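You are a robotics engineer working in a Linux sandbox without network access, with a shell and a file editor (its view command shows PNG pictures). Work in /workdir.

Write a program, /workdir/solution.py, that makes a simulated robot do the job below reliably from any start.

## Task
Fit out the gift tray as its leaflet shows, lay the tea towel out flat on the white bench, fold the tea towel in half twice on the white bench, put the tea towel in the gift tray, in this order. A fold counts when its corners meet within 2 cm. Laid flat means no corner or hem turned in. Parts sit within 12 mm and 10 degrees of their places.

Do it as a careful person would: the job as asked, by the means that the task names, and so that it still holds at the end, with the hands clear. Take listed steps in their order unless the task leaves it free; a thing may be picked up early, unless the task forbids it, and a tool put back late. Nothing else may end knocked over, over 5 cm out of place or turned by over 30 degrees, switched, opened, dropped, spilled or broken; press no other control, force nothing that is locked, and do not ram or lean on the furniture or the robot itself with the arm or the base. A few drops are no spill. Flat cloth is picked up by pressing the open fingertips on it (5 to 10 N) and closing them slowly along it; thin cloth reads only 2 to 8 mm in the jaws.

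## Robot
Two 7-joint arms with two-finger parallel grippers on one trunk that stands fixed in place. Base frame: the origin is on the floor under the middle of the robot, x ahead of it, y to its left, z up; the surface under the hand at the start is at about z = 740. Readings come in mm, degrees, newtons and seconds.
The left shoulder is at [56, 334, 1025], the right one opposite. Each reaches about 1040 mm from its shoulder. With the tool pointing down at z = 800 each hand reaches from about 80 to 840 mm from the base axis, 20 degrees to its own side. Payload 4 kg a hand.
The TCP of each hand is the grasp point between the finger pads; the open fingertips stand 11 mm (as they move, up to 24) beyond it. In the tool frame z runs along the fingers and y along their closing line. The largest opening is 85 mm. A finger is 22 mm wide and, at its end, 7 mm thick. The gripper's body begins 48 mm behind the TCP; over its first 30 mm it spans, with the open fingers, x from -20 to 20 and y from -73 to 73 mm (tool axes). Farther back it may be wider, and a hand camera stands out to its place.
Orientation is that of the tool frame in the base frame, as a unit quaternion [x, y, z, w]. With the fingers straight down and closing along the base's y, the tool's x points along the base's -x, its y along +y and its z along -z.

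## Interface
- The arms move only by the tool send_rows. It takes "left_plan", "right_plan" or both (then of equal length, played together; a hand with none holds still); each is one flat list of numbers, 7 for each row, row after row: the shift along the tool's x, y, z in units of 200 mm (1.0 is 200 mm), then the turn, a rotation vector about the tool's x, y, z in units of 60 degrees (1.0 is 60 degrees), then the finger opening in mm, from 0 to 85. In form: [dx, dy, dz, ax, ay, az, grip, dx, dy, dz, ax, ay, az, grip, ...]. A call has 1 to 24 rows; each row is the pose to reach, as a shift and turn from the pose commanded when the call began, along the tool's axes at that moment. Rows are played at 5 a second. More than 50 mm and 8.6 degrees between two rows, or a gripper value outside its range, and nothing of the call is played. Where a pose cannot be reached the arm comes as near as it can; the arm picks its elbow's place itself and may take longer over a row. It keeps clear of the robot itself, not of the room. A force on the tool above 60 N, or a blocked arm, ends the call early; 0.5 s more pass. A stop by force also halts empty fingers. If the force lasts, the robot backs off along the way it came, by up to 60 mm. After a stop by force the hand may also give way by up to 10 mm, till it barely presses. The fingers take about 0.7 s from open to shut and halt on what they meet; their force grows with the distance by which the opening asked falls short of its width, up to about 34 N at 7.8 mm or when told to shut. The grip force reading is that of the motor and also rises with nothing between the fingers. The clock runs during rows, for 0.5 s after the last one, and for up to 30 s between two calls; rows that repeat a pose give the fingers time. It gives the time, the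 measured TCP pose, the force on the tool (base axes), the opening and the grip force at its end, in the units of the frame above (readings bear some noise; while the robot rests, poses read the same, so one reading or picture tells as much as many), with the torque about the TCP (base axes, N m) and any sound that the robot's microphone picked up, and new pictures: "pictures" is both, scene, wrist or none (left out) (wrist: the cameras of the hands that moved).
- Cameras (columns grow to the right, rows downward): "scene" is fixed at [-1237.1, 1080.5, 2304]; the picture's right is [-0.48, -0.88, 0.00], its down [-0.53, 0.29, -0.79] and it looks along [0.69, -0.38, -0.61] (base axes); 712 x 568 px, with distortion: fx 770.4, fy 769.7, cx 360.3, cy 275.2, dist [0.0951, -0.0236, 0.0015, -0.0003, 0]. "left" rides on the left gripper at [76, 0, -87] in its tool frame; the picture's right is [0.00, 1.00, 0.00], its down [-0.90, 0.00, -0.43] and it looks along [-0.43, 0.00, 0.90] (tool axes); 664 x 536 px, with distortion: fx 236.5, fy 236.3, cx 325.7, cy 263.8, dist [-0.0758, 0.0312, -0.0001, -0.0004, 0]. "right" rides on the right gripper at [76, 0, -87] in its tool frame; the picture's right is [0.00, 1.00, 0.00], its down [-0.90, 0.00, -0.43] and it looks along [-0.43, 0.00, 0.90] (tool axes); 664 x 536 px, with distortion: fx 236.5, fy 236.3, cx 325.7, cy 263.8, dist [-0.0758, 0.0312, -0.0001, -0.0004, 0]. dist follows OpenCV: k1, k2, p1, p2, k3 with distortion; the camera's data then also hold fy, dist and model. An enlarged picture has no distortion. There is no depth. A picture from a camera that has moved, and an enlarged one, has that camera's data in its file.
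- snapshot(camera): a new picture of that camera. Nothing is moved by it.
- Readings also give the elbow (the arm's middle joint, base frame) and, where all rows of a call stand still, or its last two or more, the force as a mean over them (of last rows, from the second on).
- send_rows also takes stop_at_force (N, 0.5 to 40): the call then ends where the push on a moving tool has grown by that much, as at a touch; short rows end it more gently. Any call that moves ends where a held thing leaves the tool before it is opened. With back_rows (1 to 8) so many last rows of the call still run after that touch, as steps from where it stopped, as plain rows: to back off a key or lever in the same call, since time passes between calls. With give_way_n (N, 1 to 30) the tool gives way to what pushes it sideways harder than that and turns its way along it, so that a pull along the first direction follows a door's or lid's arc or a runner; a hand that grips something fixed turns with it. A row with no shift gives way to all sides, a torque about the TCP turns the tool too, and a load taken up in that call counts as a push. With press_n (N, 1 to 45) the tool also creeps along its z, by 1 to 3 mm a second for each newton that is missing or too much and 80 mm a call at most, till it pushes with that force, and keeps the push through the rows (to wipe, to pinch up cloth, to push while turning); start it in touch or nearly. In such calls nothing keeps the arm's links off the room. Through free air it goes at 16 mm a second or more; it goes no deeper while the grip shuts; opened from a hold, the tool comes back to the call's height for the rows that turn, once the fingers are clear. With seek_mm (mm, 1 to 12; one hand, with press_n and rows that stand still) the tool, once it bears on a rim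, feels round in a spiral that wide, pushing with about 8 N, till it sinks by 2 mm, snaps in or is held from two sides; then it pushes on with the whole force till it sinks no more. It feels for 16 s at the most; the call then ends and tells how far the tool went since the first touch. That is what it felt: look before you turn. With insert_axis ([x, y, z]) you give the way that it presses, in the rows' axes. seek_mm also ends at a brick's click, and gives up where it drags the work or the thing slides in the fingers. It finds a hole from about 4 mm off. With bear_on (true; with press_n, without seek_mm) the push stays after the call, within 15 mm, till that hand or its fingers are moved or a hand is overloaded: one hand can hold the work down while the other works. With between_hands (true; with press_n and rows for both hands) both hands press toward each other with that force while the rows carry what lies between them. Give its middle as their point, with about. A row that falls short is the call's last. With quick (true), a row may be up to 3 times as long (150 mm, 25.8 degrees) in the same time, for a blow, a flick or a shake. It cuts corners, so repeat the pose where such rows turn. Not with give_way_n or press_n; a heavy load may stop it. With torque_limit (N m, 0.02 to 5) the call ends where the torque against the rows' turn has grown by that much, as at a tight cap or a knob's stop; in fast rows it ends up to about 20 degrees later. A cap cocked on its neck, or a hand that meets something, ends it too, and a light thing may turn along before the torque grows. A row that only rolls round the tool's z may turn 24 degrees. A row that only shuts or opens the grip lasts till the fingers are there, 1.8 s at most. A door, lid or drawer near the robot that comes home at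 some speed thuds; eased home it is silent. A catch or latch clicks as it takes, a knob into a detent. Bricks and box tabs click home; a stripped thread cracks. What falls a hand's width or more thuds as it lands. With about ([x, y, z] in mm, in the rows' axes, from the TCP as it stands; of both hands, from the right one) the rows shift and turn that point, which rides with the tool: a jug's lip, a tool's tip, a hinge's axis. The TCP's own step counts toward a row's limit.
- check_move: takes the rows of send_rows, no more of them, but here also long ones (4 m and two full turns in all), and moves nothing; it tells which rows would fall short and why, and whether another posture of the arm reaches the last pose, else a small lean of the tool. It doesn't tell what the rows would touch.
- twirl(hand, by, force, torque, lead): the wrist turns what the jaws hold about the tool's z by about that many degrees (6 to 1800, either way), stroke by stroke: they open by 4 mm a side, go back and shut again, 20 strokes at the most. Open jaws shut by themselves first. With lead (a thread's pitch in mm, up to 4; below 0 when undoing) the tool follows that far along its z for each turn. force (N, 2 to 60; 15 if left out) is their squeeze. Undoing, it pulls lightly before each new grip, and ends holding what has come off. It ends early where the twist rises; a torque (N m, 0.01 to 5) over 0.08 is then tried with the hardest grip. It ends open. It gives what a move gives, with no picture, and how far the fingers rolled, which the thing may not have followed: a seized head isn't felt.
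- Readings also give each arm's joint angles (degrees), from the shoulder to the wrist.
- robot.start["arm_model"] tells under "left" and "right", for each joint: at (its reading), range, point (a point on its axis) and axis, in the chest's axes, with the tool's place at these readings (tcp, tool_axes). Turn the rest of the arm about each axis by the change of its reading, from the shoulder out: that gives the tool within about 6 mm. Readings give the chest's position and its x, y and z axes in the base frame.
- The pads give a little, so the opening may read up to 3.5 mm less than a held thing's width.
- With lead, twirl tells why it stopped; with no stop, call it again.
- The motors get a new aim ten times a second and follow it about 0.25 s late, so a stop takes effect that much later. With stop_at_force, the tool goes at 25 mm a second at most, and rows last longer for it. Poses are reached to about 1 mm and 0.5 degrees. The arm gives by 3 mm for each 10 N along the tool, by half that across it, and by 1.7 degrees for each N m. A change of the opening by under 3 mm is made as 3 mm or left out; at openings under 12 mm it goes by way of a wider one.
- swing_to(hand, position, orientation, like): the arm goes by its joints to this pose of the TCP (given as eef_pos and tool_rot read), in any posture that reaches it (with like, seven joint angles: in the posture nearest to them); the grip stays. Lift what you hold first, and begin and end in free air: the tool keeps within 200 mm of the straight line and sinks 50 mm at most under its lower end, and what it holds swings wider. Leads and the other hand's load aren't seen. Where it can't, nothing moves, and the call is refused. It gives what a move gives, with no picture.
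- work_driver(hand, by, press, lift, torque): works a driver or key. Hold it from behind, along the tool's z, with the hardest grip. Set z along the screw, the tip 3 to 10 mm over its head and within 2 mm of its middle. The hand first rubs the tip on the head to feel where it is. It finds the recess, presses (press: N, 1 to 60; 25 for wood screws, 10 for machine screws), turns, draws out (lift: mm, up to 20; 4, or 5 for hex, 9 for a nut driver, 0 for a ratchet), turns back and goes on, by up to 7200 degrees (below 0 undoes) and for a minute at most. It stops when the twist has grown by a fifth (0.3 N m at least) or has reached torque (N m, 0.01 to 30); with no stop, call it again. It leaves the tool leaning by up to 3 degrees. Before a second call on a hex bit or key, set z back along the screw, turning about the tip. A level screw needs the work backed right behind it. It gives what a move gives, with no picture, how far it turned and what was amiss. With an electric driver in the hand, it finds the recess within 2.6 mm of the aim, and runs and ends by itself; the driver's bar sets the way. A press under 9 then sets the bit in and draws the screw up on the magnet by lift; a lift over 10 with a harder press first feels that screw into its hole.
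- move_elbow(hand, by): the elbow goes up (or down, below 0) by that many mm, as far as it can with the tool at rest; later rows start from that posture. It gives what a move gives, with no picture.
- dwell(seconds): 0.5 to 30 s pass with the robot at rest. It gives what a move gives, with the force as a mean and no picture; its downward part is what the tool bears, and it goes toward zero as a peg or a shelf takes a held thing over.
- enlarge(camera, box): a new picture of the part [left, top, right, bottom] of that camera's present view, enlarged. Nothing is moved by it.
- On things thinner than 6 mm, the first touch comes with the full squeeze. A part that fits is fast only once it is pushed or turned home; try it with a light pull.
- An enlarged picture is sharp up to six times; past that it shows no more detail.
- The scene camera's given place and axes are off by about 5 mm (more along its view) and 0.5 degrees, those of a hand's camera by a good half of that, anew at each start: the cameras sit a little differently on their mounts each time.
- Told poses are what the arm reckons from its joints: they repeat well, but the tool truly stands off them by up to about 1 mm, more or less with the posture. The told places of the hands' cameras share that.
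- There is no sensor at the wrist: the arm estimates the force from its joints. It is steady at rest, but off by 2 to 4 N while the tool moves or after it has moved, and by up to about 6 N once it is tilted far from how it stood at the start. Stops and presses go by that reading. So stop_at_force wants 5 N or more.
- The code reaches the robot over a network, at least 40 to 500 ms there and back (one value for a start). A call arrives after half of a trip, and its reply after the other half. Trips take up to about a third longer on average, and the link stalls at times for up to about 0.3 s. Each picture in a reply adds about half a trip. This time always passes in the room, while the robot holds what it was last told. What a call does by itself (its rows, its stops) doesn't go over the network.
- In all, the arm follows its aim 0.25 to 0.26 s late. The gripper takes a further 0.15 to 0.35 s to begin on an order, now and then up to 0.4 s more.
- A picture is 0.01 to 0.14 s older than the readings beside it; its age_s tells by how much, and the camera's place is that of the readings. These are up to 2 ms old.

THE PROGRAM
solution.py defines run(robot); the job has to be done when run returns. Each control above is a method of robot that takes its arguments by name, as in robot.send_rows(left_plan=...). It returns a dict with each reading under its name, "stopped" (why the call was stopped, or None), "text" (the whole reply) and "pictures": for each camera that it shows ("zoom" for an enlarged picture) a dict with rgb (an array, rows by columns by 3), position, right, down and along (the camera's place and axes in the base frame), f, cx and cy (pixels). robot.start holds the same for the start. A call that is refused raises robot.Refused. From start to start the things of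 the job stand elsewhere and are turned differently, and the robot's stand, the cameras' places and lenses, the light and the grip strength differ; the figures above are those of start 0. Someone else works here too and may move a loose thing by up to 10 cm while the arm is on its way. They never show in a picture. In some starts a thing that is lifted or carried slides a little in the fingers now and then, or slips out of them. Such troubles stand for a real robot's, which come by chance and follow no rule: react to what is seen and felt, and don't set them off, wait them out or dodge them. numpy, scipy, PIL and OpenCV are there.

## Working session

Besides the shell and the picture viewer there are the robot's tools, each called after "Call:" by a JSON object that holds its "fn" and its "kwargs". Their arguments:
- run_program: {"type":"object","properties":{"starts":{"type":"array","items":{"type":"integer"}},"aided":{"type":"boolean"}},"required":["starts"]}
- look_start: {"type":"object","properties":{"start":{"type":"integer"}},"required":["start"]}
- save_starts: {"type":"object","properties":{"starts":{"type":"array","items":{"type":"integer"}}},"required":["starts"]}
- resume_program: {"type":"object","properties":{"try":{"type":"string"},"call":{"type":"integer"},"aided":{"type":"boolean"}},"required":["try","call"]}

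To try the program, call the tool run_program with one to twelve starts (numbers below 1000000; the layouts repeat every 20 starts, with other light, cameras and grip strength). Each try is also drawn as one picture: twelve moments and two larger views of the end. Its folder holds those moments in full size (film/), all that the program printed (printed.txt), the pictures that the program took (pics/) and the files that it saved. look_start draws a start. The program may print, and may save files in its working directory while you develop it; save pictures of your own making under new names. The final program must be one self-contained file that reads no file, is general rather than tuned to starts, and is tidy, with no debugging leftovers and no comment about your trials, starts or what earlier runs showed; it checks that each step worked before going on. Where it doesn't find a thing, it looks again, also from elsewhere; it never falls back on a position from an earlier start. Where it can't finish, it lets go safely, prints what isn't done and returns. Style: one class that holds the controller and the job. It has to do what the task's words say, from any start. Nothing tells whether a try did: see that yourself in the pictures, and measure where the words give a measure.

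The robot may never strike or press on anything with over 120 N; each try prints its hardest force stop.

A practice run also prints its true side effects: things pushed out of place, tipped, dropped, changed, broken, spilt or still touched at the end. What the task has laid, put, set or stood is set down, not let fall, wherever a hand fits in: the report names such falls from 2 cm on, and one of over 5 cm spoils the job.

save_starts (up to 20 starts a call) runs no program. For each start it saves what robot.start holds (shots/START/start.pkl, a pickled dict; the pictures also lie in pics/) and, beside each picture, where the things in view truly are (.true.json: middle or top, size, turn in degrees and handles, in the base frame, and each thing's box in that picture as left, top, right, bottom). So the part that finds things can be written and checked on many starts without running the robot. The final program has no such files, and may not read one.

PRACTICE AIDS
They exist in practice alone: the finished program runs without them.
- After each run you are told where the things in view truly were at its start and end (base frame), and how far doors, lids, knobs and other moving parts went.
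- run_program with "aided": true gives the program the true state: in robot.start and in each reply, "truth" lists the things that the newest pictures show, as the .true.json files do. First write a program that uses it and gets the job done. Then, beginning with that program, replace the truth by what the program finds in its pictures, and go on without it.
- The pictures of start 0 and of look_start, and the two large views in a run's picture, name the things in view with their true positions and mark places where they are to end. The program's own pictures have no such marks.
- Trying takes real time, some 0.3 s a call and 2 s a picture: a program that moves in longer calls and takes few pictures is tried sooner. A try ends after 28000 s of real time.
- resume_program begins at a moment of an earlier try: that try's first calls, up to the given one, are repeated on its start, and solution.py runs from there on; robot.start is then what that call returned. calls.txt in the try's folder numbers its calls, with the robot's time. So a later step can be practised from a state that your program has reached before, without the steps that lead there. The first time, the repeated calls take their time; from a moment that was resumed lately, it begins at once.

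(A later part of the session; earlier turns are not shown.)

```bash
cd /workdir/dev; cat p/0head.py
```

```text
"""Fits out the gift tray, then spreads the tea towel, folds it twice and lays it in the tray.

Lengths are in mm and angles in degrees, in the robot's base frame.
"""
import re

import cv2
import numpy as np
from scipy import ndimage
from scipy.optimize import least_squares
from scipy.spatial import cKDTree
from scipy.spatial.transform import Rotation

UP = np.array([0.0, 0.0, 1.0])
HANDS = ('left', 'right')
SIDE, OTHER = {'left': 1, 'right': -1}, {'left': 'right', 'right': 'left'}
SHOULDER = {'left': np.array([60.0, 330.0, 1025.0]), 'right': np.array([60.0, -330.0, 1025.0])}
UPPER_ARM, FOREARM, HAND = 421.0, 314.0, 310.0
TIP = 23.5
CAMERA = np.array([76.0, 0.0, -87.0])
# Parts of a hand camera's view; the fingers hide what lies under row 290.
VIEW, WIDE, CLOSE, BROAD = (160, 0, 500, 290), (180, 0, 664, 290), (190, 20, 470, 290), (120, 0, 532, 290)

BENCH = 740.0
TRAY, TRAY_FLOOR, RIM, SLOT = 264.0, 744.0, 770.0, 70.0
DIVIDER, PART_HEIGHT, BOX_WIDTH, PART_TOP = 263.0, 42.0, 50.0, 787.0
# The leaflet's boxes in its order: length, place along the narrow bay, and where the bay has room to lower it.
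BOXES = {'pink': (110.0, 76.0, (55.0, 102.5)), 'blue': (75.0, -17.5, (-40.0, 102.5)), 'yellow': (65.0, -92.0, (-90.0, 104.0))}
BOX_ROW, BOX_GRIP = 104.5, 33.0
TOWEL, DOUBLED, FOLDED, STRIPE = (313.0, 433.0), (313.0, 216.0), (215.0, 160.0), 18.0
# For each hand: where the towel hangs from it, the other hand's bearing and joints when it reaches for the towel,
# and how far aside that hand looks from, so as to have the bare wall behind the towel.
HANGING = {'left': ((550, 300), 55, (55, 30, 0, 130, 0, -70, 0), (145, 60)),
           'right': ((520, 200), -65, (-90, 62, -65, 113, -35, 58, 125), (55, -55))}
EYE, HIGHEST = 1005.0, 1525.0
FACING = {'left': 120.0, 'right': 270.0}
STEPS = ('fit out the gift tray', 'lay the tea towel out flat', 'fold it in half twice', 'put it in the gift tray')
PATIENCE = 6000.0  # seconds, after which nothing is begun anew
# Warmth and greenness against the white bench.
HUE = {'pink': (0.03, -0.11), 'blue': (-0.22, -0.02), 'yellow': (0.24, 0.075)}
BLEACHED = (0.135, 0.088)  # yellow in strong light


class Stuck(Exception):
    """A step can't be finished."""


def vec(*parts):
    return np.hstack(parts).astype(float)


def unit(v):
    return np.asarray(v, float) / max(np.linalg.norm(v), 1e-9)


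def heading(degrees):
    return vec(np.cos(np.radians(degrees)), np.sin(np.radians(degrees)))


def bearing(v):
    return np.degrees(np.arctan2(v[1], v[0]))


def wrapped(angle, middle=0.0, period=360.0):
    return middle + (angle - middle + period / 2) % period - period / 2


def turned(vector):
    return Rotation.from_rotvec(vector, degrees=True).as_matrix()


def downward(yaw, lean=0.0, roll=0.0):
    """Tool axes for fingers pointing down; lean tips them about their closing line, roll along it."""
    return Rotation.from_euler('ZYX', [yaw, 180 - lean, roll], degrees=True).as_matrix()


def pose(tip, yaw, lean=0.0, roll=0.0):
    """Tool pose that puts the shut fingertips at tip."""
    axes = downward(yaw, lean, roll)
    return vec(tip) - TIP * axes[:, 2], axes


def camera_pose(place, z, yaw):
    return vec(place, z) - downward(yaw) @ CAMERA, downward(yaw)


def level(at, way, back=0.0):
    """Pose with the fingers level and the camera above them, that far short of at."""
    return at - back * vec(heading(way), 0), downward(180 + way, -90)


PARKED = {'left': pose((350, 680, 1050), 180), 'right': pose((420, -340, 1000), 180)}


def posture(hand, at, axes):
    """Where wrist and elbow are, from the shoulder, with the elbow as high as it goes."""
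    wrist = at - HAND * axes[:, 2] - SHOULDER[hand]
    line, span = unit(wrist), np.clip(np.linalg.norm(wrist), 200, 730)
    foot = (UPPER_ARM ** 2 - FOREARM ** 2 + span ** 2) / (2 * span)
    return wrist, foot * line + np.sqrt(UPPER_ARM ** 2 - foot ** 2) * unit(UP - line[2] * line)


def strain(hand, at, axes, reach=685):
    """How far a pose lies outside of what the arm reaches at ease with its elbow up; 0 inside."""
    wrist, elbow = posture(hand, at, axes)
    span, bend = np.linalg.norm(wrist), np.degrees(np.arccos(np.clip(unit(wrist - elbow) @ axes[:, 2], -1, 1)))
    cramp = max(0, 70 - elbow[:2] @ unit(wrist[:2])) / 3 + max(0, 175 - np.linalg.norm((wrist + SHOULDER[hand] - SHOULDER[OTHER[hand]])[:2]))
    return abs(span - np.clip(span, 285, reach)) + cramp + 2 * max(0, bend - 104)


def twist(hand, at, axes):
    """How far the wrist is turned from the middle of its range."""
    return wrapped(bearing((axes[0, 0] - axes[1, 1], axes[1, 0] + axes[0, 1])) - bearing(at - SHOULDER[hand]))


def turn_between(hand, start, goal):
    """The turn about the vertical, the way round that the wrist can go, and the tilt left over in the tool's axes."""
    yaw = np.subtract(*[bearing(at - SHOULDER[hand]) + twist(hand, at, axes) for at, axes, _ in (goal, start)])
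    yaw = wrapped(yaw) if abs(wrapped(yaw)) < 45 else yaw
    return yaw, Rotation.from_matrix(start[1].T @ turned(-yaw * UP) @ goal[1]).as_rotvec(degrees=True)


def tilted(at, axes, turn, pivot=None):
    """The pose turned about the fingertips or a pivot."""
    pivot = at + TIP * axes[:, 2] if pivot is None else pivot
    return pivot + turned(turn) @ (at - pivot), turned(turn) @ axes


def eased(hand, at, axes, pivot=None, free=lambda at, axes: True):
    """The pose tilted to or from the shoulder by as little as arm and room need."""
    hinge = vec(heading(bearing(at - SHOULDER[hand]) - 90), 0)
    tried = []
    for tilt in sorted(range(-50, 71), key=abs):
        trial = tilted(at, axes, tilt * hinge, pivot)
        tried.append((strain(hand, *trial) + 15 * (not free(*trial)), trial))
        if not tried[-1][0]:
            break
    return min(tried, key=lambda entry: entry[0])[1]


def reaching(hand, tip, yaw):
    return eased(hand, *pose(tip, yaw))


def hull(opening):
    """The hand's outermost points in the tool's frame: fingertips, knuckles, body and camera."""
    rings = ((0, 11, opening / 2 + 7, 21), (0, 14, opening / 2 + 24, -22), (0, 20, opening / 2 + 38, -48), (76, 22, 26, -72))
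    return np.array([(middle + i * x, j * y, z) for middle, x, y, z in rings for i in (-1, 1) for j in (-1, 1)])


def lift(points, z):
    return np.concatenate([points, np.broadcast_to(z, points.shape[:-1])[..., None]], -1)


def raster(centre, half, step):
    """Places on a grid round centre, x along the rows and y along the columns."""
    lines = [c + np.arange(-h, h + 1e-6, step) for c, h in zip(centre, np.broadcast_to(half, 2))]
    return np.stack(np.meshgrid(*lines, indexing='ij'), -1)


def project(pic, points):
    rays = points - pic['position']
    depth = np.maximum(rays @ pic['along'], 1e-3)
    x, y = rays @ pic['right'] / depth, rays @ pic['down'] / depth
    if 'dist' in pic:
        k1, k2, p1, p2, k3 = pic['dist']
        r2 = np.minimum(x * x + y * y, 4.0)
        scale = 1 + k1 * r2 + k2 * r2 ** 2 + k3 * r2 ** 3
        x, y = x * scale + 2 * p1 * x * y + p2 * (r2 + 2 * x * x), y * scale + p1 * (r2 + 2 * y * y) + 2 * p2 * x * y
    return np.stack([pic['f'] * x + pic['cx'], pic.get('fy', pic['f']) * y + pic['cy']], -1)


def sample(pic, places, z):
    """The picture's colours at a 2-D array of places; nan where they are out of view or behind the fingers."""
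    uv = project(pic, lift(places, z)).astype(np.float32)
    rgb = cv2.remap(pic['rgb'].astype(np.float32), uv[..., 0], uv[..., 1], cv2.INTER_LINEAR)
    rows, columns = pic['rgb'].shape[:2]
    fingers = VIEW[3] if 'dist' in pic else rows - 1
    rgb[(uv < 0).any(-1) | (uv[..., 0] > columns - 1) | (uv[..., 1] > fingers)] = np.nan
    return rgb


def tints(pic, places, z, blur=0):
    """Warmth, greenness and lightness, as log ratios to the bench."""
    rgb = sample(pic, places, z)
    logs, clipped = np.log(rgb + 4) - pic['white'], rgb > 252
    least = np.where(clipped, logs, -np.inf).max(-1, keepdims=True)
    sound = np.where(clipped, -np.inf, logs).max(-1, keepdims=True)
    logs = np.where(clipped, np.maximum(logs, np.where(np.isfinite(sound), sound, least)), logs)
    tint = np.float32(logs @ np.array([[1, -0.5, 1 / 3], [0, 1, 1 / 3], [-1, -0.5, 1 / 3]]))
    return cv2.GaussianBlur(tint, (0, 0), blur) if blur else tint


def bench_colour(pic):
    """The logarithms of the commonest bright colour in a wide view."""
    rgb = cv2.GaussianBlur(sample(pic, raster(pic['position'][:2], 450, 4), BENCH), (0, 0), 0.8).reshape(-1, 3)
    rgb = rgb[np.isfinite(rgb[:, 0])]
    level = np.percentile(rgb.mean(1), 70)
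    logs = np.log(rgb[(rgb.mean(1) > 0.72 * level) & (rgb.max(1) <= max(250, np.percentile(rgb.max(1), 40)))] + 4)
    hues = logs - logs.mean(1, keepdims=True)
    white = np.median(hues, 0)
    for radius in (0.045, 0.03, 0.018, 0.018):
        away = np.linalg.norm(hues - white, axis=1)
        white = np.median(hues[away <= max(radius, away.min())], 0)
    return white + np.log(level + 4)


def likeness(tint, name, spread):
    hue = vec(HUE[name])
    depth = np.clip(tint[..., :2] @ hue / (hue @ hue), 1, 1.5)
    away = np.linalg.norm(tint[..., :2] - depth[..., None] * hue, axis=-1) / spread
    if name == 'yellow':
        away = np.minimum(away, np.linalg.norm(tint[..., :2] - BLEACHED, axis=-1) / 0.06 + 2 * (tint[..., 2] < -0.25))
    return np.nan_to_num(np.exp(-away ** 2) * (tint[..., 2] > -0.8))


def beige(tint):
    return np.nan_to_num(np.clip((tint[..., 0] - 0.035) / 0.06, 0, 1) * (tint[..., 1] > -0.03) * (tint[..., 2] > -0.9))


def purple(tint):
    return (tint[..., 1] < -0.16) & (tint[..., 0] < 0.0)


def green(tint):
    return (tint[..., 1] > 0.17) & (tint[..., 0] < 0.25) & (tint[..., 2] > -1.1)


def best_rectangle(score, places, size, angles, rim, gap):
    """The rectangle with the most score just inside its outline and the least outside: contrast, centre, angle."""
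    step = places[1, 0, 0] - places[0, 0, 0]
    around = raster((0, 0), step * np.ceil((np.hypot(*size) / 2 + rim + gap) / step), step)
    best = (-1.0, None, None)
    for angle in angles:
        out = np.maximum(np.abs(around @ heading(angle)) - size[0] / 2, np.abs(around @ heading(angle + 90)) - size[1] / 2)
        inner, outer = (out <= 0) & (out > -rim), (out > gap) & (out <= gap + rim)
        match = cv2.filter2D(np.float32(score), -1, np.float32(inner / inner.sum() - outer / outer.sum()),
                             borderType=cv2.BORDER_CONSTANT)
        index = np.unravel_index(np.argmax(match), match.shape)
        if match[index] > best[0]:
            best = (float(match[index]), places[index], float(angle))
    return best


def outline(pic, centre, angle, size, z, span, pieces, strength):
    """Rows of x, y and side: where the colour's slope is strongest across each piece of a rectangle's sides."""
    found = []
    across = np.arange(-span - 2, span + 2.01, 0.25)
    for side in range(4):
        out, along = heading(angle + 90 * side), heading(angle + 90 * side + 90)
        middle = centre + out * size[side % 2] / 2
        cuts = np.linspace(-1, 1, pieces + 1) * (size[1 - side % 2] / 2 - span - 2)
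        for a, b in zip(cuts, cuts[1:]):
            places = middle + np.linspace(a, b, 40)[:, None, None] * along + across[:, None] * out
            slope = ndimage.gaussian_filter1d(np.median(tints(pic, places, z), 0), 3, axis=0, order=1)[8:-8]
            if np.isfinite(slope).all() and strength(slope).max() > 1:
                found.append((*(middle + (a + b) / 2 * along + across[8 + np.argmax(strength(slope))] * out), side))
    return np.array(found).reshape(-1, 3)


def misfit(points, sides, angle, size):
    """How far points, given from a rectangle's centre, lie outside their sides."""
    sides = sides.astype(int)
    out = np.array([heading(angle + 90 * side) for side in range(4)])[sides]
    return (points * out).sum(1) - np.asarray(size)[sides % 2] / 2


def corrected(pic, fix):
    """The picture with its camera shifted and turned along its own axes."""
    frame = np.column_stack([pic['right'], pic['down'], pic['along']])
    right, down, along = (frame @ turned(fix[3:])).T
    return dict(pic, position=pic['position'] + frame @ fix[:3], right=right, down=down, along=along)


def fit_rim(pic, centre, angle, whole):
    """Fits the inner edge of the tray's rim, all of it or only round the wide bay: centre, angle, edge points."""
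    start = vec(centre, angle)
    for span in (16, 7, 3):
        points = outline(pic, centre, angle, (TRAY, TRAY), RIM, span, 6,
                         lambda slope: -slope[:, 0] * slope[:, 2].clip(0) / 4e-5)
        if not whole:
            points = points[(points[:, :2] - centre) @ heading(angle + 90) < SLOT - 15]

        def errors(x):
            return vec(misfit(points[:, :2] - x[:2], points[:, 2], x[2], (x[3], x[3])), (x[:3] - start) / 50,
                       (x[3] - TRAY) * (0.02 if whole else 2))
        fit = least_squares(errors, vec(centre, angle, TRAY), loss='cauchy')
        centre, angle = fit.x[:2], fit.x[2]
    return centre, angle, points[np.abs(fit.fun[:-4]) < 1.5]


def calibrate(pics, centre, angle):
    """The camera's error on its mount, from views of the tray's rim at several turns of the hand."""
    rays = []
    for pic in pics:
        centre, angle, points = fit_rim(pic, centre, angle, True)
        frame = np.column_stack([pic['right'], pic['down'], pic['along']])
        rays.append(((lift(points[:, :2], RIM) - pic['position']) @ frame, points[:, 2]))

    def errors(x):
        parts = [x[:3] / 6, x[3:6] / 0.6]
        for pic, (local, sides) in zip(pics, rays):
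            true = corrected(pic, x[:6])
            ways = local @ np.array([true['right'], true['down'], true['along']])
            hits = true['position'] + ways * (RIM - true['position'][2]) / ways[:, 2:]
            parts.append(misfit(hits[:, :2] - x[6:8], sides, x[8], (TRAY, TRAY)))
        return np.concatenate(parts)
    fit = least_squares(errors, vec(np.zeros(6), centre, angle), loss='soft_l1')
    return fit.x[:6], fit.x[6:8], fit.x[8], np.sum(np.abs(fit.fun[6:]) < 1)


def spot_box(pic, colour, places, z, allowed=True):
    tint = tints(pic, places, z, 0.6)
    reach = int(8 / (places[1, 0, 0] - places[0, 0, 0])) | 1
    score = ndimage.grey_closing(likeness(tint, colour, 0.085), reach) * allowed
    return best_rectangle(score, places, (BOXES[colour][0], BOX_WIDTH), range(0, 180, 6), 10, 2)


def face_plane(pics, centre, aside):
    """The plane in which places round centre look alike in two views, as its height and slopes, and how alike."""
    def details(plane, blur):
        images = [sample(pic, centre + aside, plane[0] + aside @ plane[1:] / 50)[..., 1] for pic in pics]
        fine = [np.nan_to_num(ndimage.gaussian_laplace(np.log(image + 4.0), blur)).ravel() * blur ** 2 for image in images]
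        return [detail / np.sqrt(detail @ detail + 2e-4 * detail.size) for detail in fine]
    plane = max((vec(z, 0, 0) for z in range(770, 842, 3)), key=lambda plane: np.dot(*details(plane, 4)))
    for blur in (5, 3, 1.7):
        plane += least_squares(lambda x: np.subtract(*details(plane + x - 1, blur)), np.ones(3), diff_step=0.3, max_nfev=12).x - 1
    return plane / (1, 50, 50), np.dot(*details(plane, 1.7))


def fit_box(pics, colour, centre, angle):
    """A box's upper face in two views: its middle, its axes, whether it is the printed lid and how plainly it shows."""
    size, flat = vec(BOXES[colour][0], BOX_WIDTH), (heading(angle), heading(angle + 90))
    plane, match = face_plane(pics, centre, raster((0, 0), 0.42 * size, 0.7) @ flat)
    printed = max(np.nanstd(tints(pic, centre + raster((0, 0), (18, 8), 0.7) @ flat, plane[0])[..., 2]) for pic in pics) > 0.15
    if not printed:
        plane, size = vec(np.clip(plane[0], 783, 800) if match > 0.6 else 791, 0, 0), size - (0, 5)
    normal = unit(vec(-plane[1:], 1))
    along = unit(np.cross(vec(flat[1], 0), normal))
    axes, local = np.column_stack([along, np.cross(normal, along), normal]), raster((0, 0), (85, 55), 1)
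    points = vec(centre, plane[0]) + local @ axes[:, :2].T
    scores = [ndimage.grey_closing(likeness(tints(pic, points[..., :2], points[..., 2], 0.6), colour, 0.085), 9) for pic in pics]
    contrast, shift, turn = best_rectangle(np.minimum(*scores), local, size, np.arange(-12, 13, 1.5), 6, 0)
    return vec(centre, plane[0]) + axes[:, :2] @ shift, axes @ turned(turn * UP), printed, contrast


def fit_divider(pic, centre, angle, z=PART_TOP):
    """Fits the divider, seen from above with its top at that height: centre, angle, length and width."""
    along, across = heading(angle), heading(angle + 90)
    s, t = np.arange(-175, 175, 0.5), np.arange(-40, 40.1, 0.25)
    card = purple(tints(pic, centre + s[:, None, None] * along + t[:, None] * across, z))
    labels, count = ndimage.label(ndimage.binary_closing(card, np.ones((9, 1))))
    if not count:
        return centre, angle, 0.0, 0.0
    blob = labels == 1 + np.argmax([rows.stop - rows.start for rows, _ in ndimage.find_objects(labels)])
    width = np.median(blob.sum(1)[blob.any(1)]) / 4
    rows = np.flatnonzero(blob.sum(1) / 4 > (width > 20) * width / 2)
    middles = blob[rows] @ t / blob[rows].sum(1)
    offset, slope = least_squares(lambda x: x[0] + x[1] * s[rows] - middles, (0, 0), loss='cauchy', f_scale=0.5).x
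    middle = (s[rows[0]] + s[rows[-1]]) / 2
    return centre + middle * along + (offset + slope * middle) * across, angle + np.degrees(slope), np.ptp(s[rows]), width


def straight_edge(slope):
    """Strength of every straight line across the columns, by its slant and its row in the middle column."""
    slants = np.arange(-0.4, 0.401, 0.01)
    rows, columns = np.indices(slope.shape)
    return slants, np.array([ndimage.map_coordinates(slope, (rows + slant * (columns - columns.mean()), columns), order=1).mean(1)
                             for slant in slants])


def towel_in(pic, places, allowed, z=BENCH + 3, warmest=0.25):
    """The places that the towel covers, the pieces of its stripes, longest first, and the middles of its butterflies."""
    tint = tints(pic, places, z, 0.8)
    cream, dyed = tint[..., 0] + 0.7 * tint[..., 1], purple(tint) | green(tint)
    # Highlights lose their colour, the bench's cast included.
    peak = np.nan_to_num(np.exp(pic['white'].max() + tint[..., 2] + tint[..., 0] / 2))
    least = 0.04 + np.clip((peak - 215) / 35, 0, 1) * (min(0, np.percentile(cream[peak > np.percentile(peak, 94)], 25)) - 0.012)
    cloth = ((cream > least) & (cream < warmest) & (tint[..., 2] > -0.8) | dyed) & allowed
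    cloth = ndimage.binary_opening(ndimage.binary_fill_holes(ndimage.binary_closing(cloth, iterations=3)), np.ones((4, 4)))
    labels, count = ndimage.label(cloth)
    printed = np.bincount(labels[dyed], minlength=count + 1)[1:]
    if printed.max(initial=0) < 100:
        return np.empty((0, 2)), [], []
    cloth = labels == 1 + np.argmax(np.bincount(labels.ravel())[1:] * (printed >= 100))
    stripes = purple(tint) & cloth
    leaves = ndimage.distance_transform_edt(stripes) > 5
    labels, count = ndimage.label(ndimage.binary_dilation(stripes & ~ndimage.binary_dilation(leaves, iterations=6), iterations=3))
    pieces = [places[(labels == k + 1) & stripes] for k in range(count)]
    labels, _ = ndimage.label(dyed & cloth)
    marks = [places[labels == k].mean(0) for k in np.unique(labels[ndimage.distance_transform_edt(labels) > 5])]
    return places[cloth], sorted(pieces, key=extent, reverse=True), marks


def hanging_tip(pic, place, way, leftmost):
    """Where the hanging towel's lowest point shows on the upright plane through place; None if it hangs too high."""
    aside, z = np.moveaxis(raster((leftmost / 2 - 70, EYE + 38), (leftmost / 2 + 70, 34), 1), -1, 0)
    places = place + aside[..., None] * heading(way + 90)
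    tint = tints(pic, places, z, 1.2)
    cream = tint[..., 0] + 0.7 * tint[..., 1]
    labels, _ = ndimage.label(ndimage.binary_opening((cream > np.nanpercentile(cream, 30) + 0.07) | purple(tint) | green(tint), np.ones((2, 2))))
    cloth = np.isin(labels, labels[labels[:, -1] > 0, -1])
    if cloth.sum() < 60:
        return None
    lowest = z[cloth].min()
    lobes, _ = ndimage.label(cloth & (z < lowest + 10))
    return vec(places[lobes == lobes[cloth & (z == lowest)][0]].mean(0), lowest)


def crossing(eyes, points):
    """Where the lines of sight from the eyes through the points meet."""
    across = [np.eye(3) - np.outer(*[unit(point - eye)] * 2) for eye, point in zip(eyes, points)]
    return np.linalg.solve(sum(across), sum(matrix @ eye for matrix, eye in zip(across, eyes)))


def ends(points):
    """The two points that lie farthest apart, the one with the greater y first."""
    hull = cv2.convexHull(np.float32(points))[:, 0]
    pair = np.unravel_index(np.argmax(np.linalg.norm(hull[:, None] - hull, axis=-1)), (len(hull), len(hull)))
    return sorted(hull[list(pair)].astype(float), key=lambda point: -point[1])


def extent(points):
    return np.linalg.norm(np.subtract(*ends(points)))


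def near(points, place, radius):
    return points[np.linalg.norm(points - place, axis=1) < radius]


def stripe_corner(cloth, stripe, end, body=None):
    """The corner at a stripe's end, with the bearings from it along the stripe and across the towel."""
    centre = near(stripe, end, 45).mean(0)
    along = bearing(centre - near(stripe, end, 14).mean(0))
    body = near(cloth, centre, 70).mean(0) - centre if body is None else body
    across = along + 90 * np.sign(heading(along + 90) @ body + 1e-6)
    return centre + (end - centre) @ heading(along) * heading(along) - STRIPE * heading(across), along, across


def hem_corners(cloth, stripe):
    """The corners at both ends of a stripe that runs from left to right, and whether the towel lies beyond it."""
    left, right = ends(stripe)
    out = heading(bearing(left - right) - 90)
    aside = (near(cloth, (left + right) / 2, 150) - left) @ out
    beyond = np.sum(aside > 30) > np.sum(aside < -30)
    return {hand: stripe_corner(cloth, stripe, end, out if beyond else -out) for hand, end in zip(HANDS, (left, right))}, beyond


def outermost(cloth, stripes, way):
    """The corner that sticks out farthest at that bearing, with the bearings of its hems."""
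    point = cloth[np.argmax(cloth @ heading(way))]
    for stripe in stripes:
        for end in ends(stripe):
            if extent(stripe) > 30 and np.linalg.norm(end - point) < 32:
                corner = stripe_corner(cloth, stripe, end)
                if np.linalg.norm(corner[0] - point) < 16:
                    return corner
    inward = bearing(near(cloth, point, 55).mean(0) - point)
    return point, inward - 45, inward + 45


def tips(cloth, stripes):
    """The corners of the towel's outline, the sharpest first."""
    return sorted((outermost(cloth, stripes, way) for way in range(0, 360, 20)), key=lambda corner: len(near(cloth, corner[0], 60)))


def corner_gap(cloth, stripe):
    """How far the cloth falls short of a corner of that long hem."""
    return max(np.linalg.norm(cloth - point, axis=1).min() for point, _, _ in hem_corners(cloth, stripe)[0].values())


def flaw(cloth, stripe):
    """By how much a long hem falls short, in its length or at a corner, of lying out straight."""
    return max(TOWEL[1] - extent(stripe) - 4, corner_gap(cloth, stripe))


def narrowing(hems):
    """By how much the stripes' left and right ends lie closer together than on a flat towel."""
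    return TOWEL[0] - 2 * STRIPE - np.linalg.norm(np.subtract(*map(ends, hems)), axis=1)


def lies_square(hems):
    """Whether the two stripes lie along the bench, the one squarely behind the other."""
    (a, b), (c, d) = map(ends, hems)
    return narrowing(hems).max() < 35 and abs(np.linalg.norm(a - d) - np.linalg.norm(b - c)) < 30 and abs(bearing(a - b) - 90) < 10


def followed(points, marks, moved):
    """Where points of the towel's left half are now, going by the six butterflies nearest to its left hem."""
    if min(len(marks), len(moved)) >= 6:
        old, new = (np.array(sorted(group, key=lambda mark: -mark[1])[:6]) @ (1, 1j) for group in (marks, moved))
        new = new[np.abs((old - old.mean())[:, None] - (new - new.mean())).argmin(1)]
        turn = np.exp(1j * np.angle(np.vdot(old - old.mean(), new - new.mean())))
        if np.abs(turn * (old - old.mean()) - new + new.mean()).max() < 12:
            now = turn * (points @ (1, 1j) - old.mean()) + new.mean()
            return np.stack([now.real, now.imag], -1)
    raise Stuck("the tea towel's upper half doesn't lie flat")


def oblong(cloth):
    """The least rectangle round the cloth: middle, size along x and y, turn, and the widest gap at its corners."""
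    turn = wrapped(cv2.minAreaRect(np.float32(cloth))[2], 0, 90)
    axes = np.array([heading(turn), heading(turn + 90)])
    local = cloth @ axes.T
    low, high = np.percentile(local, (0.3, 99.7), axis=0)
    gap = max(np.linalg.norm(local - (x, y), axis=1).min() for x in (low[0], high[0]) for y in (low[1], high[1]))
    return (low + high) / 2 @ axes, high - low, turn, gap


def quarter(cloth, stripes):
    """Of the twice folded towel: the top layer's corner, the bearing of its long hem, and the way from it to the corner
    of the layers below, along that hem and across it."""
    long = [stripe for stripe in stripes if extent(stripe) > 185]
    if not long:
        raise Stuck("the folded tea towel's top layer doesn't lie flat")
    stripe = min(long, key=lambda stripe: stripe[:, 1].mean())
    end = max(ends(stripe), key=lambda point: point[0])
    way = bearing(near(stripe, end, 20).mean(0) - near(stripe, end, 90).mean(0))
    middle = near(stripe, end, 30).mean(0)
    corner = middle + (end - middle) @ heading(way) * heading(way) + STRIPE * heading(way + 90)
    along, across = (cloth - corner) @ heading(way), (cloth - corner) @ heading(way + 90)
    jut = np.percentile(across[(along > -45) & (along < -8)], 99.5)
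    below = along[(across > 3) & (along > -60)] if jut > 8 else along[(across > -48) & (across < -10)]
    return corner, way, vec(np.percentile(below, 99), jut)
```

```bash
cd /workdir/dev; cat p/1move.py p/2tray.py
```

```text
class GiftJob:
    """Controls the two arms and does the job."""

    def __init__(self, robot):
        self.robot = robot
        self.at, self.axes, self.white, self.yaw = {}, {}, {}, {}
        self.read(robot.start)
        self.grip = {hand: min(85.0, self.width(hand)) for hand in HANDS}
        self.fix = {hand: np.zeros(6) for hand in HANDS}
        self.tray, self.skew, self.room_made, self.groove = None, 0.0, False, 0.4
        self.done, self.leeway = 0, 15.0
        self.edge = self.side = self.board = self.foot = self.span = self.stance = None

    # Moving

    def read(self, reply):
        self.reply = reply
        for hand in HANDS:
            self.at[hand] = vec(reply[hand + '_eef_pos'])
            self.axes[hand] = Rotation.from_quat(reply[hand + '_tool_rot']).as_matrix()
        return reply

    def tip(self, hand):
        return self.at[hand] + TIP * self.axes[hand][:, 2]

    def width(self, hand):
        return self.reply[hand + '_grip_width']

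    def holding(self, hand):
        return self.grip[hand] in (0, BOX_GRIP) and self.width(hand) > self.grip[hand] + 0.8

    def shifted(self, hand, shift, grip=None):
        return self.at[hand] + shift, self.axes[hand], self.grip[hand] if grip is None else grip

    def play(self, paths, **options):
        """Sends rows of (position, axes, opening) for each hand; tells whether all of them were played."""
        count = max(len(path) for path in paths.values())
        paths = {hand: list(path) + [path[-1]] * (count - len(path)) for hand, path in paths.items()}
        first = 0
        while first < count:
            plans, last, held = {}, min(first + 24, count), list(filter(self.holding, paths))
            for hand, path in paths.items():
                rows, back = [], self.axes[hand].T
                for at, axes, grip in path[first:last]:
                    turn = Rotation.from_matrix(back @ axes).as_rotvec(degrees=True)
                    rows += [*(back @ (at - self.at[hand]) / 200), *(turn / 60), grip]
                    self.grip[hand] = grip
                plans[hand + '_plan'] = [float(value) for value in rows]
            stopped = self.read(self.robot.send_rows(pictures='none', **plans, **options))['stopped']
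            if stopped:
                # Cloth that settles between the fingers ends a call too, though it is still held.
                if 'left the tool' not in stopped or not all(map(self.holding, held)):
                    return False
                row = re.search(r'row (\d+)', stopped)
                first = first + int(row[1]) - 1 if row else last
                continue
            if 'press_n' not in options and any(np.linalg.norm(self.at[hand] - path[last - 1][0]) > 12 for hand, path in paths.items()):
                return False
            first = last
        return True

    def move(self, ways, step=42.0, rest=0, **options):
        """Moves the hands together along straight lines through their (position, axes[, opening]) waypoints."""
        highest = SHOULDER['right'][2] + posture('right', self.at['right'], self.axes['right'])[1][2]
        if 'right' in ways and self.axes['right'][2, 2] < -0.7 and self.reply['right_elbow'][2] < highest - 45:
            self.read(self.robot.move_elbow(hand='right', by=float(highest - self.reply['right_elbow'][2])))
        paths = {hand: [] for hand in ways}
        now = {hand: self.shifted(hand, 0) for hand in ways}
        for k in range(max(len(way) for way in ways.values())):
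            goal = {hand: (*way[min(k, len(way) - 1)], now[hand][2])[:3] for hand, way in ways.items()}
            turns = {hand: turn_between(hand, now[hand], goal[hand]) for hand in ways}
            count = 1 + int(max(max(np.linalg.norm(goal[hand][0] - now[hand][0]) / step,
                                    (abs(yaw) + np.linalg.norm(tilt)) / 7.5) for hand, (yaw, tilt) in turns.items()))
            for hand, (yaw, tilt) in turns.items():
                at, axes, _ = now[hand]
                paths[hand] += [(at + s * (goal[hand][0] - at), turned(s * yaw * UP) @ axes @ turned(s * tilt), goal[hand][2])
                                for s in np.linspace(0, 1, count + 1)[1:]]
            now = goal
        return self.play({hand: path + path[-1:] * rest for hand, path in paths.items()}, **options)

    def go(self, hand, *waypoints, **options):
        return self.move({hand: waypoints}, **options)

    def swing(self, hand, at, axes, like=None):
        """Goes to a pose by the joints, into the posture like that or else the one with the elbow up."""
        if like is None:
            like = vec(SIDE[hand] * -bearing(at - SHOULDER[hand]), 20, 0, 90, 0, 70, SIDE[hand] * -twist(hand, at, axes))
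            like += vec(-25, 5, -40, 10, 15, 0, -15) * (hand == 'left')
        try:
            self.read(self.robot.swing_to(hand=hand, position=at.tolist(), like=vec(like).tolist(),
                                          orientation=Rotation.from_matrix(axes).as_quat().tolist()))
        except self.robot.Refused:
            return self.go(hand, (at, axes))
        return np.linalg.norm(self.at[hand] - at) < 8

    def travel(self, hand, at, axes, rise):
        """Rises and goes with open fingers to a pose in free air; puts right an arm that has got into a twist."""
        way = [self.shifted(hand, UP * max(0, rise - self.tip(hand)[2]))]
        if self.reply[hand + '_joint angles'][5] < 0 and self.axes[hand][2, 2] < -0.7:
            self.go(hand, way.pop(), (PARKED[hand][0], self.axes[hand], 85))
            self.swing(hand, *PARKED[hand])
        arrived = self.go(hand, *way, (at, axes, 85), rest=1)
        joints = self.reply[hand + '_joint angles']
        if at[2] > 900 and not (arrived and abs(joints[0]) < 110 and joints[1] > 5 and -100 < joints[2] < 25 + 45 * (hand == 'right')):
            self.swing(hand, at, axes)

    def park(self, hand):
        if np.linalg.norm(self.at[hand] - PARKED[hand][0]) > 10:
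            self.travel(hand, *PARKED[hand], 900)

    def let_go(self, hand, opening):
        back = -35 * self.axes[hand][:, 2]
        self.go(hand, *[self.shifted(hand, shift, opening) for shift in (0, 0, 0, back, back + 45 * UP)])

    # Looking

    def picture(self, hand, box=None):
        reply = self.robot.enlarge(camera=hand, box=list(box)) if box else self.robot.snapshot(camera=hand)
        pic = corrected(reply['pictures']['zoom' if box else hand], self.fix[hand])
        if hand not in self.white:
            self.white[hand] = bench_colour(pic)
        return dict(pic, white=self.white[hand])

    def view(self, place, z, yaw=180, box=None, hand='left'):
        """Takes a picture with that hand's camera above place."""
        self.travel(hand, *eased(hand, *camera_pose(place, z, yaw), vec(place, BENCH)), min(z - 110, 890))
        return self.picture(hand, box)

    # The tray and its parts

    def in_tray(self, x, y, z):
        return vec(self.tray + x * heading(self.skew) + y * heading(self.skew + 90), z)

    def survey(self):
        """Finds the tray, and with it the errors of the hands' cameras."""
        self.move({hand: [self.shifted(hand, vec(min(0, 430 - self.at[hand][0]), 0, max(0, 1080 - self.at[hand][2])))]
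                   for hand in HANDS})
        self.swing('right', *PARKED['right'])
        self.swing('left', *camera_pose((480, 150), 1200, 180))
        self.search_tray()
        self.park('left')
        self.view(self.tray + (60, 0), 1130, hand='right')
        for hand in ('right', 'left'):
            views = [self.view(self.tray - 35 * heading(yaw), 1075, yaw, VIEW, hand) for yaw in (270, 180, 90)]
            fix, centre, angle, count = calibrate(views, self.tray, self.skew)
            if count > 45:
                self.fix[hand], self.tray, self.skew = fix, centre, angle
            if hand == 'right':
                self.park(hand)

    def search_tray(self):
        for place in ((480, 60), (520, -120), (450, 300)):
            pic, places = self.view(place, 1200), raster((450, place[1] - 50), (300, 450), 4)
            contrast, centre, angle = best_rectangle(beige(tints(pic, places, RIM - 4, 0.6)), places,
                                                     (TRAY + 6, TRAY + 6), range(-40, 45, 5), 24, 2)
            if contrast > 0.5:
                self.tray, self.skew = centre, angle
                return
        raise Stuck("the gift tray wasn't found")

    def rim_seen(self, pic):
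        """Measures the tray anew; tells whether it is in the picture."""
        centre, angle, points = fit_rim(pic, self.tray, self.skew, False)
        seen = np.bincount(points[:, 2].astype(int) % 2, minlength=2).min() > 2
        if seen:
            self.tray, self.skew = centre, angle
        return seen

    def view_tray(self):
        self.park('right')
        for yaw in (180, 150, 210):
            pic = self.view(self.in_tray(30, 40, 0)[:2], 1075, yaw + self.skew, VIEW)
            if self.rim_seen(pic):
                return pic
            self.search_tray()
        raise Stuck("the gift tray's rim can't be measured")

    def overviews(self):
        """Wide pictures of the bench, the parts' side first, each with the places in it that a hand can get at."""
        for dx, dy in ((90, 680), (40, 250), (10, 560), (40, 800), (60, 0)):
            place = self.tray + (dx, dy)
            places = raster((self.tray[0] + 50, place[1]), (270, 390), 3)
            yield self.view(place, 1200), places, self.clear_of_leaflet(places)

    def clear_of_leaflet(self, places):
        x, y = np.moveaxis(places - self.tray, -1, 0)
        return (x < 90) | (y > 640) | (np.maximum(np.abs(x), np.abs(y)) < TRAY / 2 + 10)

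    def carry(self, hand, z, x, y):
        """Lifts the hand's load to z and takes it over that place of the tray; tells whether it is still held."""
        here, goal = self.tip(hand), self.in_tray(x, y, z)
        way = [self.shifted(hand, UP * 25), self.shifted(hand, UP * (z - here[2]))] * int(here[2] < z)
        if here[1] > goal[1] + 300:
            way.append(pose((max(goal[0], 420), here[1] - 100, z), 180 + self.skew))
            way.append(pose((max(goal[0], 420), goal[1] + 200, z), 180 + self.skew))
        return self.go(hand, *way, pose(goal, 180 + self.skew), rest=1) and self.holding(hand)

    def take(self, hand, top, axes, depth, opening, widths):
        """Grips the thing whose top has that middle; tells whether something within those widths is in the fingers."""
        grasp = top + (depth - TIP) * axes[:, 2]
        self.go(hand, (grasp - 45 * axes[:, 2], axes, opening), rest=2)
        if self.go(hand, (grasp, axes), step=15, rest=1, stop_at_force=12):
            self.play({hand: [self.shifted(hand, 0, BOX_GRIP * (widths[0] > BOX_GRIP))] * 3})
            if widths[0] < self.width(hand) < widths[1]:
                return True
        self.let_go(hand, opening)
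        return False

    def find_divider(self):
        """The middle of the divider's top, its bearing, and whether it stands."""
        for pic, places, allowed in self.overviews():
            contrast, centre, angle = max((best_rectangle(purple(tints(pic, places, z, 0.6)) & allowed, places, size, range(-90, 90, 3), 10, 10)
                                           for z, size in ((PART_TOP - 7, (255, 8)), (BENCH + 8, (255, 36)))), key=lambda fit: fit[0])
            z = PART_TOP
            for _ in range(3 * (contrast > 0.45)):
                pic = self.view(centre - 35 * heading(180 + angle), 1075, 180 + angle, VIEW)
                guess, (centre, angle, length, width) = centre, fit_divider(pic, centre, angle, z)
                if abs(length - DIVIDER) < 10 and np.linalg.norm(centre - guess) < 15 and (width < 20 or z < PART_TOP):
                    return vec(centre, z), wrapped(angle, 0, 180), width < 20
                if width > 20:
                    z = np.clip(pic['position'][2] - (pic['position'][2] - z) * DIVIDER / length, BENCH + 3, PART_TOP - 1)
        raise Stuck("the divider wasn't found")

    def raise_divider(self, top, angle):
        """Picks up the fallen divider by its edges and passes it to the right hand; tells whether that holds it."""
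        aside = (top[:2] - self.tray) @ heading(self.skew + 90)
        off_wall = aside - np.sign(aside) * TRAY / 2
        if abs(off_wall) < 42:
            drag = (np.sign(off_wall) * 48 - off_wall) * heading(self.skew + 90)
            self.stroke({'left': (*pose(top, 180 + angle), 0)}, {'left': drag})
            return False
        place = top[:2] - 80 * heading(angle)
        self.go('left', (*pose(vec(place, top[2] + 30), 180 + angle), 54), rest=2)
        self.go('left', pose(vec(place, top[2] + 2), 180 + angle), step=12, stop_at_force=12)
        self.play({'left': [self.shifted('left', 0, opening) for opening in [54] * 6 + [49, 44, BOX_GRIP, BOX_GRIP]]}, press_n=7)
        passed, inset = False, np.clip(top[2] + 2 - self.tip('left')[2], 4, 18)
        if self.holding('left') and self.carry('left', 880, -60, 135):
            self.go('left', pose(self.in_tray(-60, 135, 900), 180 + self.skew, 0, -45), rest=1)
            along, across, normal = self.axes['left'].T
            axes = np.column_stack([along, normal, -across])
            top = self.tip('left') - inset * normal + 105 * along + PART_HEIGHT / 2 * across
            self.go('right', (top + 160 * across, axes))
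            passed = self.holding('left') and self.take('right', top, axes, 17, 26, (0.8, 5.5))
        if self.holding('left') and not passed:
            self.park('right')
            self.set_aside(0)
        self.let_go('left', 56)
        self.park('left')
        return passed

    def is_down(self, x, y):
        """Feels with a light press whether the part at that place of the tray is all the way down."""
        self.go('left', (*pose(self.in_tray(x, y, PART_TOP + 40), 180 + self.skew), 0), rest=2)
        self.go('left', pose(self.in_tray(x, y, PART_TOP + 1), 180 + self.skew), step=12, stop_at_force=12)
        down = self.tip('left')[2] < PART_TOP + 4
        self.go('left', self.shifted('left', 40 * UP))
        return down

    def divider_shows(self, pic):
        slot = self.in_tray(0, SLOT, 0)[:2]
        centre, angle, length, width = fit_divider(pic, slot, self.skew)
        return length > 230 and width < 20 and abs((centre - slot) @ heading(self.skew + 90)) < 6 and abs(angle - self.skew) < 3

    def seat_divider(self, hand, offset):
        """Presses the divider, held that far from its middle, down lightly and jiggles it into its slots."""
        yaw = 180 + self.skew
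        middle, k = self.in_tray(offset, SLOT, 800), np.arange(10)
        self.go(hand, pose(middle, yaw), rest=2)
        self.play({hand: [self.shifted(hand, 0)] * 6}, press_n=6)
        for size in (1, 1.7, 2.4, 3, 3, 4, 5, 6):
            if self.tip(hand)[2] < 775 or self.width(hand) < 1:
                break
            k += 10
            waves = size * np.sin(2 * np.pi * k[:, None] / (10, 6, 14))
            self.play({hand: [(vec(middle[:2] + wave[:2], self.at[hand][2]), downward(yaw + 0.3 * wave[2]), 0) for wave in waves]}, press_n=6)
        self.play({hand: [self.shifted(hand, 0)] * 4}, press_n=10)

    def fit_in_divider(self):
        for offset in (0, 0, 0, 20, -20, 0, 45, -45, 0, 0):
            top, angle, stands = self.find_divider()
            hand, offset = ('left', offset) if stands else ('right', 25)
            if (self.take(hand, top + vec(offset * heading(angle), 0), downward(180 + angle), 17, 13, (0.8, 5.5)) if stands
                    else self.raise_divider(top, angle)):
                if self.carry(hand, 850, offset, SLOT):
                    self.rim_seen(self.picture(hand, WIDE))
                    self.seat_divider(hand, offset)
                self.let_go(hand, 16)
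            if self.divider_shows(self.view_tray()) and self.is_down(-100, SLOT) and self.is_down(100, SLOT):
                return
        raise Stuck("the divider isn't in its slots")

    def measure_box(self, colour, centre, angle):
        """Looks closely at a box from both sides: the middle and axes of its upper face, and whether that is its lid."""
        pics = []
        for aside in (35, -35):
            yaw, places = wrapped(angle, 180, 180), raster(centre, 130, 2)
            pics.append(self.view(centre + aside * heading(yaw + 90), 960, yaw, CLOSE))
            contrast, centre, angle = spot_box(pics[-1], colour, places, PART_TOP, self.clear_of_leaflet(places))
            if contrast < 0.25:
                return None
        *face, contrast = fit_box(pics, colour, centre, angle)
        return face if contrast > 0.3 and face[1][2, 2] > 0.7 else None

    def find_box(self, colour):
        for pic, places, allowed in self.overviews():
            contrast, centre, angle = spot_box(pic, colour, places, PART_TOP, allowed)
            face = contrast > 0.22 and self.measure_box(colour, centre, angle)
            if face:
                return face
        raise Stuck(f"the {colour} box wasn't found")

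    def box_shows(self, pic, colour):
        goal = self.in_tray(BOXES[colour][1], BOX_ROW, 0)[:2]
        contrast, centre, _ = spot_box(pic, colour, raster(goal, 90, 2), PART_TOP)
        return contrast > 0.2 and np.linalg.norm(centre - goal) < 10

    def set_aside(self, roll):
        """Sets the left hand's load down in the tray's wide bay; rolled far enough, a box topples onto another face."""
        self.go('left', pose(self.in_tray(0, -68, 835), 180 + self.skew, 0, roll), rest=1)
        self.go('left', pose(self.in_tray(0, -68, TRAY_FLOOR), 180 + self.skew, 0, roll), step=12, stop_at_force=12)

    def lower_box(self, colour):
        """Lowers the held box where the bay has most room for it and slides it to its place."""
        _, place, entry = BOXES[colour]
        yaw = 180 + self.skew
        for dx, dy in ((0, 0), (-4, -1), (4, -1), (0, -3), (-8, 0), (8, 0)):
            self.go('left', pose(self.in_tray(entry[0] + dx, entry[1] + dy, 828), yaw), rest=1)
            if not self.holding('left'):
                return
            if self.go('left', pose(self.in_tray(entry[0] + dx, entry[1] + dy, 788), yaw), step=12, stop_at_force=12):
                self.go('left', pose(self.in_tray(entry[0] + dx, BOX_ROW, 788), yaw), pose(self.in_tray(place, BOX_ROW, 788), yaw), step=10)
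                return
            self.go('left', self.shifted('left', UP * (830 - self.tip('left')[2])))
        self.set_aside(0)

    def push_box(self, colour, middle):
        """Pushes a box that stands in the narrow bay along it to its place."""
        length, place, _ = BOXES[colour]
        off = (middle - self.in_tray(place, BOX_ROW, 0))[:2] @ heading(self.skew)
        end, yaw = place + np.sign(off) * (length / 2 + 11), 180 + self.skew
        start = self.in_tray(end + off + 8 * np.sign(off), BOX_ROW, RIM + 4)
        self.go('left', (*pose(start + 40 * UP, yaw), 0), rest=2)
        if self.go('left', pose(start, yaw), step=12, stop_at_force=12):
            self.go('left', pose(self.in_tray(end, BOX_ROW, RIM + 4), yaw), step=8, stop_at_force=12)
        self.let_go('left', 0)

    def fit_in_box(self, colour):
        for _ in range(12):
            middle, face, printed = self.find_box(colour)
            yaw = wrapped(bearing(face[:, 0]), 180, 180)
            lean, roll = np.degrees(np.arcsin(face[:2, 2] @ np.transpose([-heading(yaw), heading(yaw + 90)])))
            axes = min((downward(yaw, share * lean, share * roll * (abs(roll) > 12)) for share in (1, 0.5, 0)),
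                       key=lambda axes: strain('left', middle - 55 * axes[:, 2], axes, 700))
            in_bay = np.linalg.norm((middle - self.in_tray(0, BOX_ROW, 0))[:2] / (150, 30)) < 1
            depth = np.clip(middle[2] - PART_TOP - 1, 6, 13) if in_bay else 13
            if in_bay and printed and middle[2] < PART_TOP + 5:
                self.push_box(colour, middle)
            elif not self.take('left', middle, axes, depth, 62, (46 if printed else 38, 53)):
                continue
            elif not printed:
                if self.carry('left', 855, 0, -68):
                    self.set_aside(-58)
                self.let_go('left', self.width('left') + 8)
                continue
            else:
                if self.carry('left', 850, *BOXES[colour][2]):
                    self.rim_seen(self.picture('left', WIDE))
                    self.lower_box(colour)
                self.let_go('left', 56)
            if self.box_shows(self.view_tray(), colour) and self.is_down(BOXES[colour][1], BOX_ROW):
                return
        raise Stuck(f"the {colour} box isn't at its place")
```

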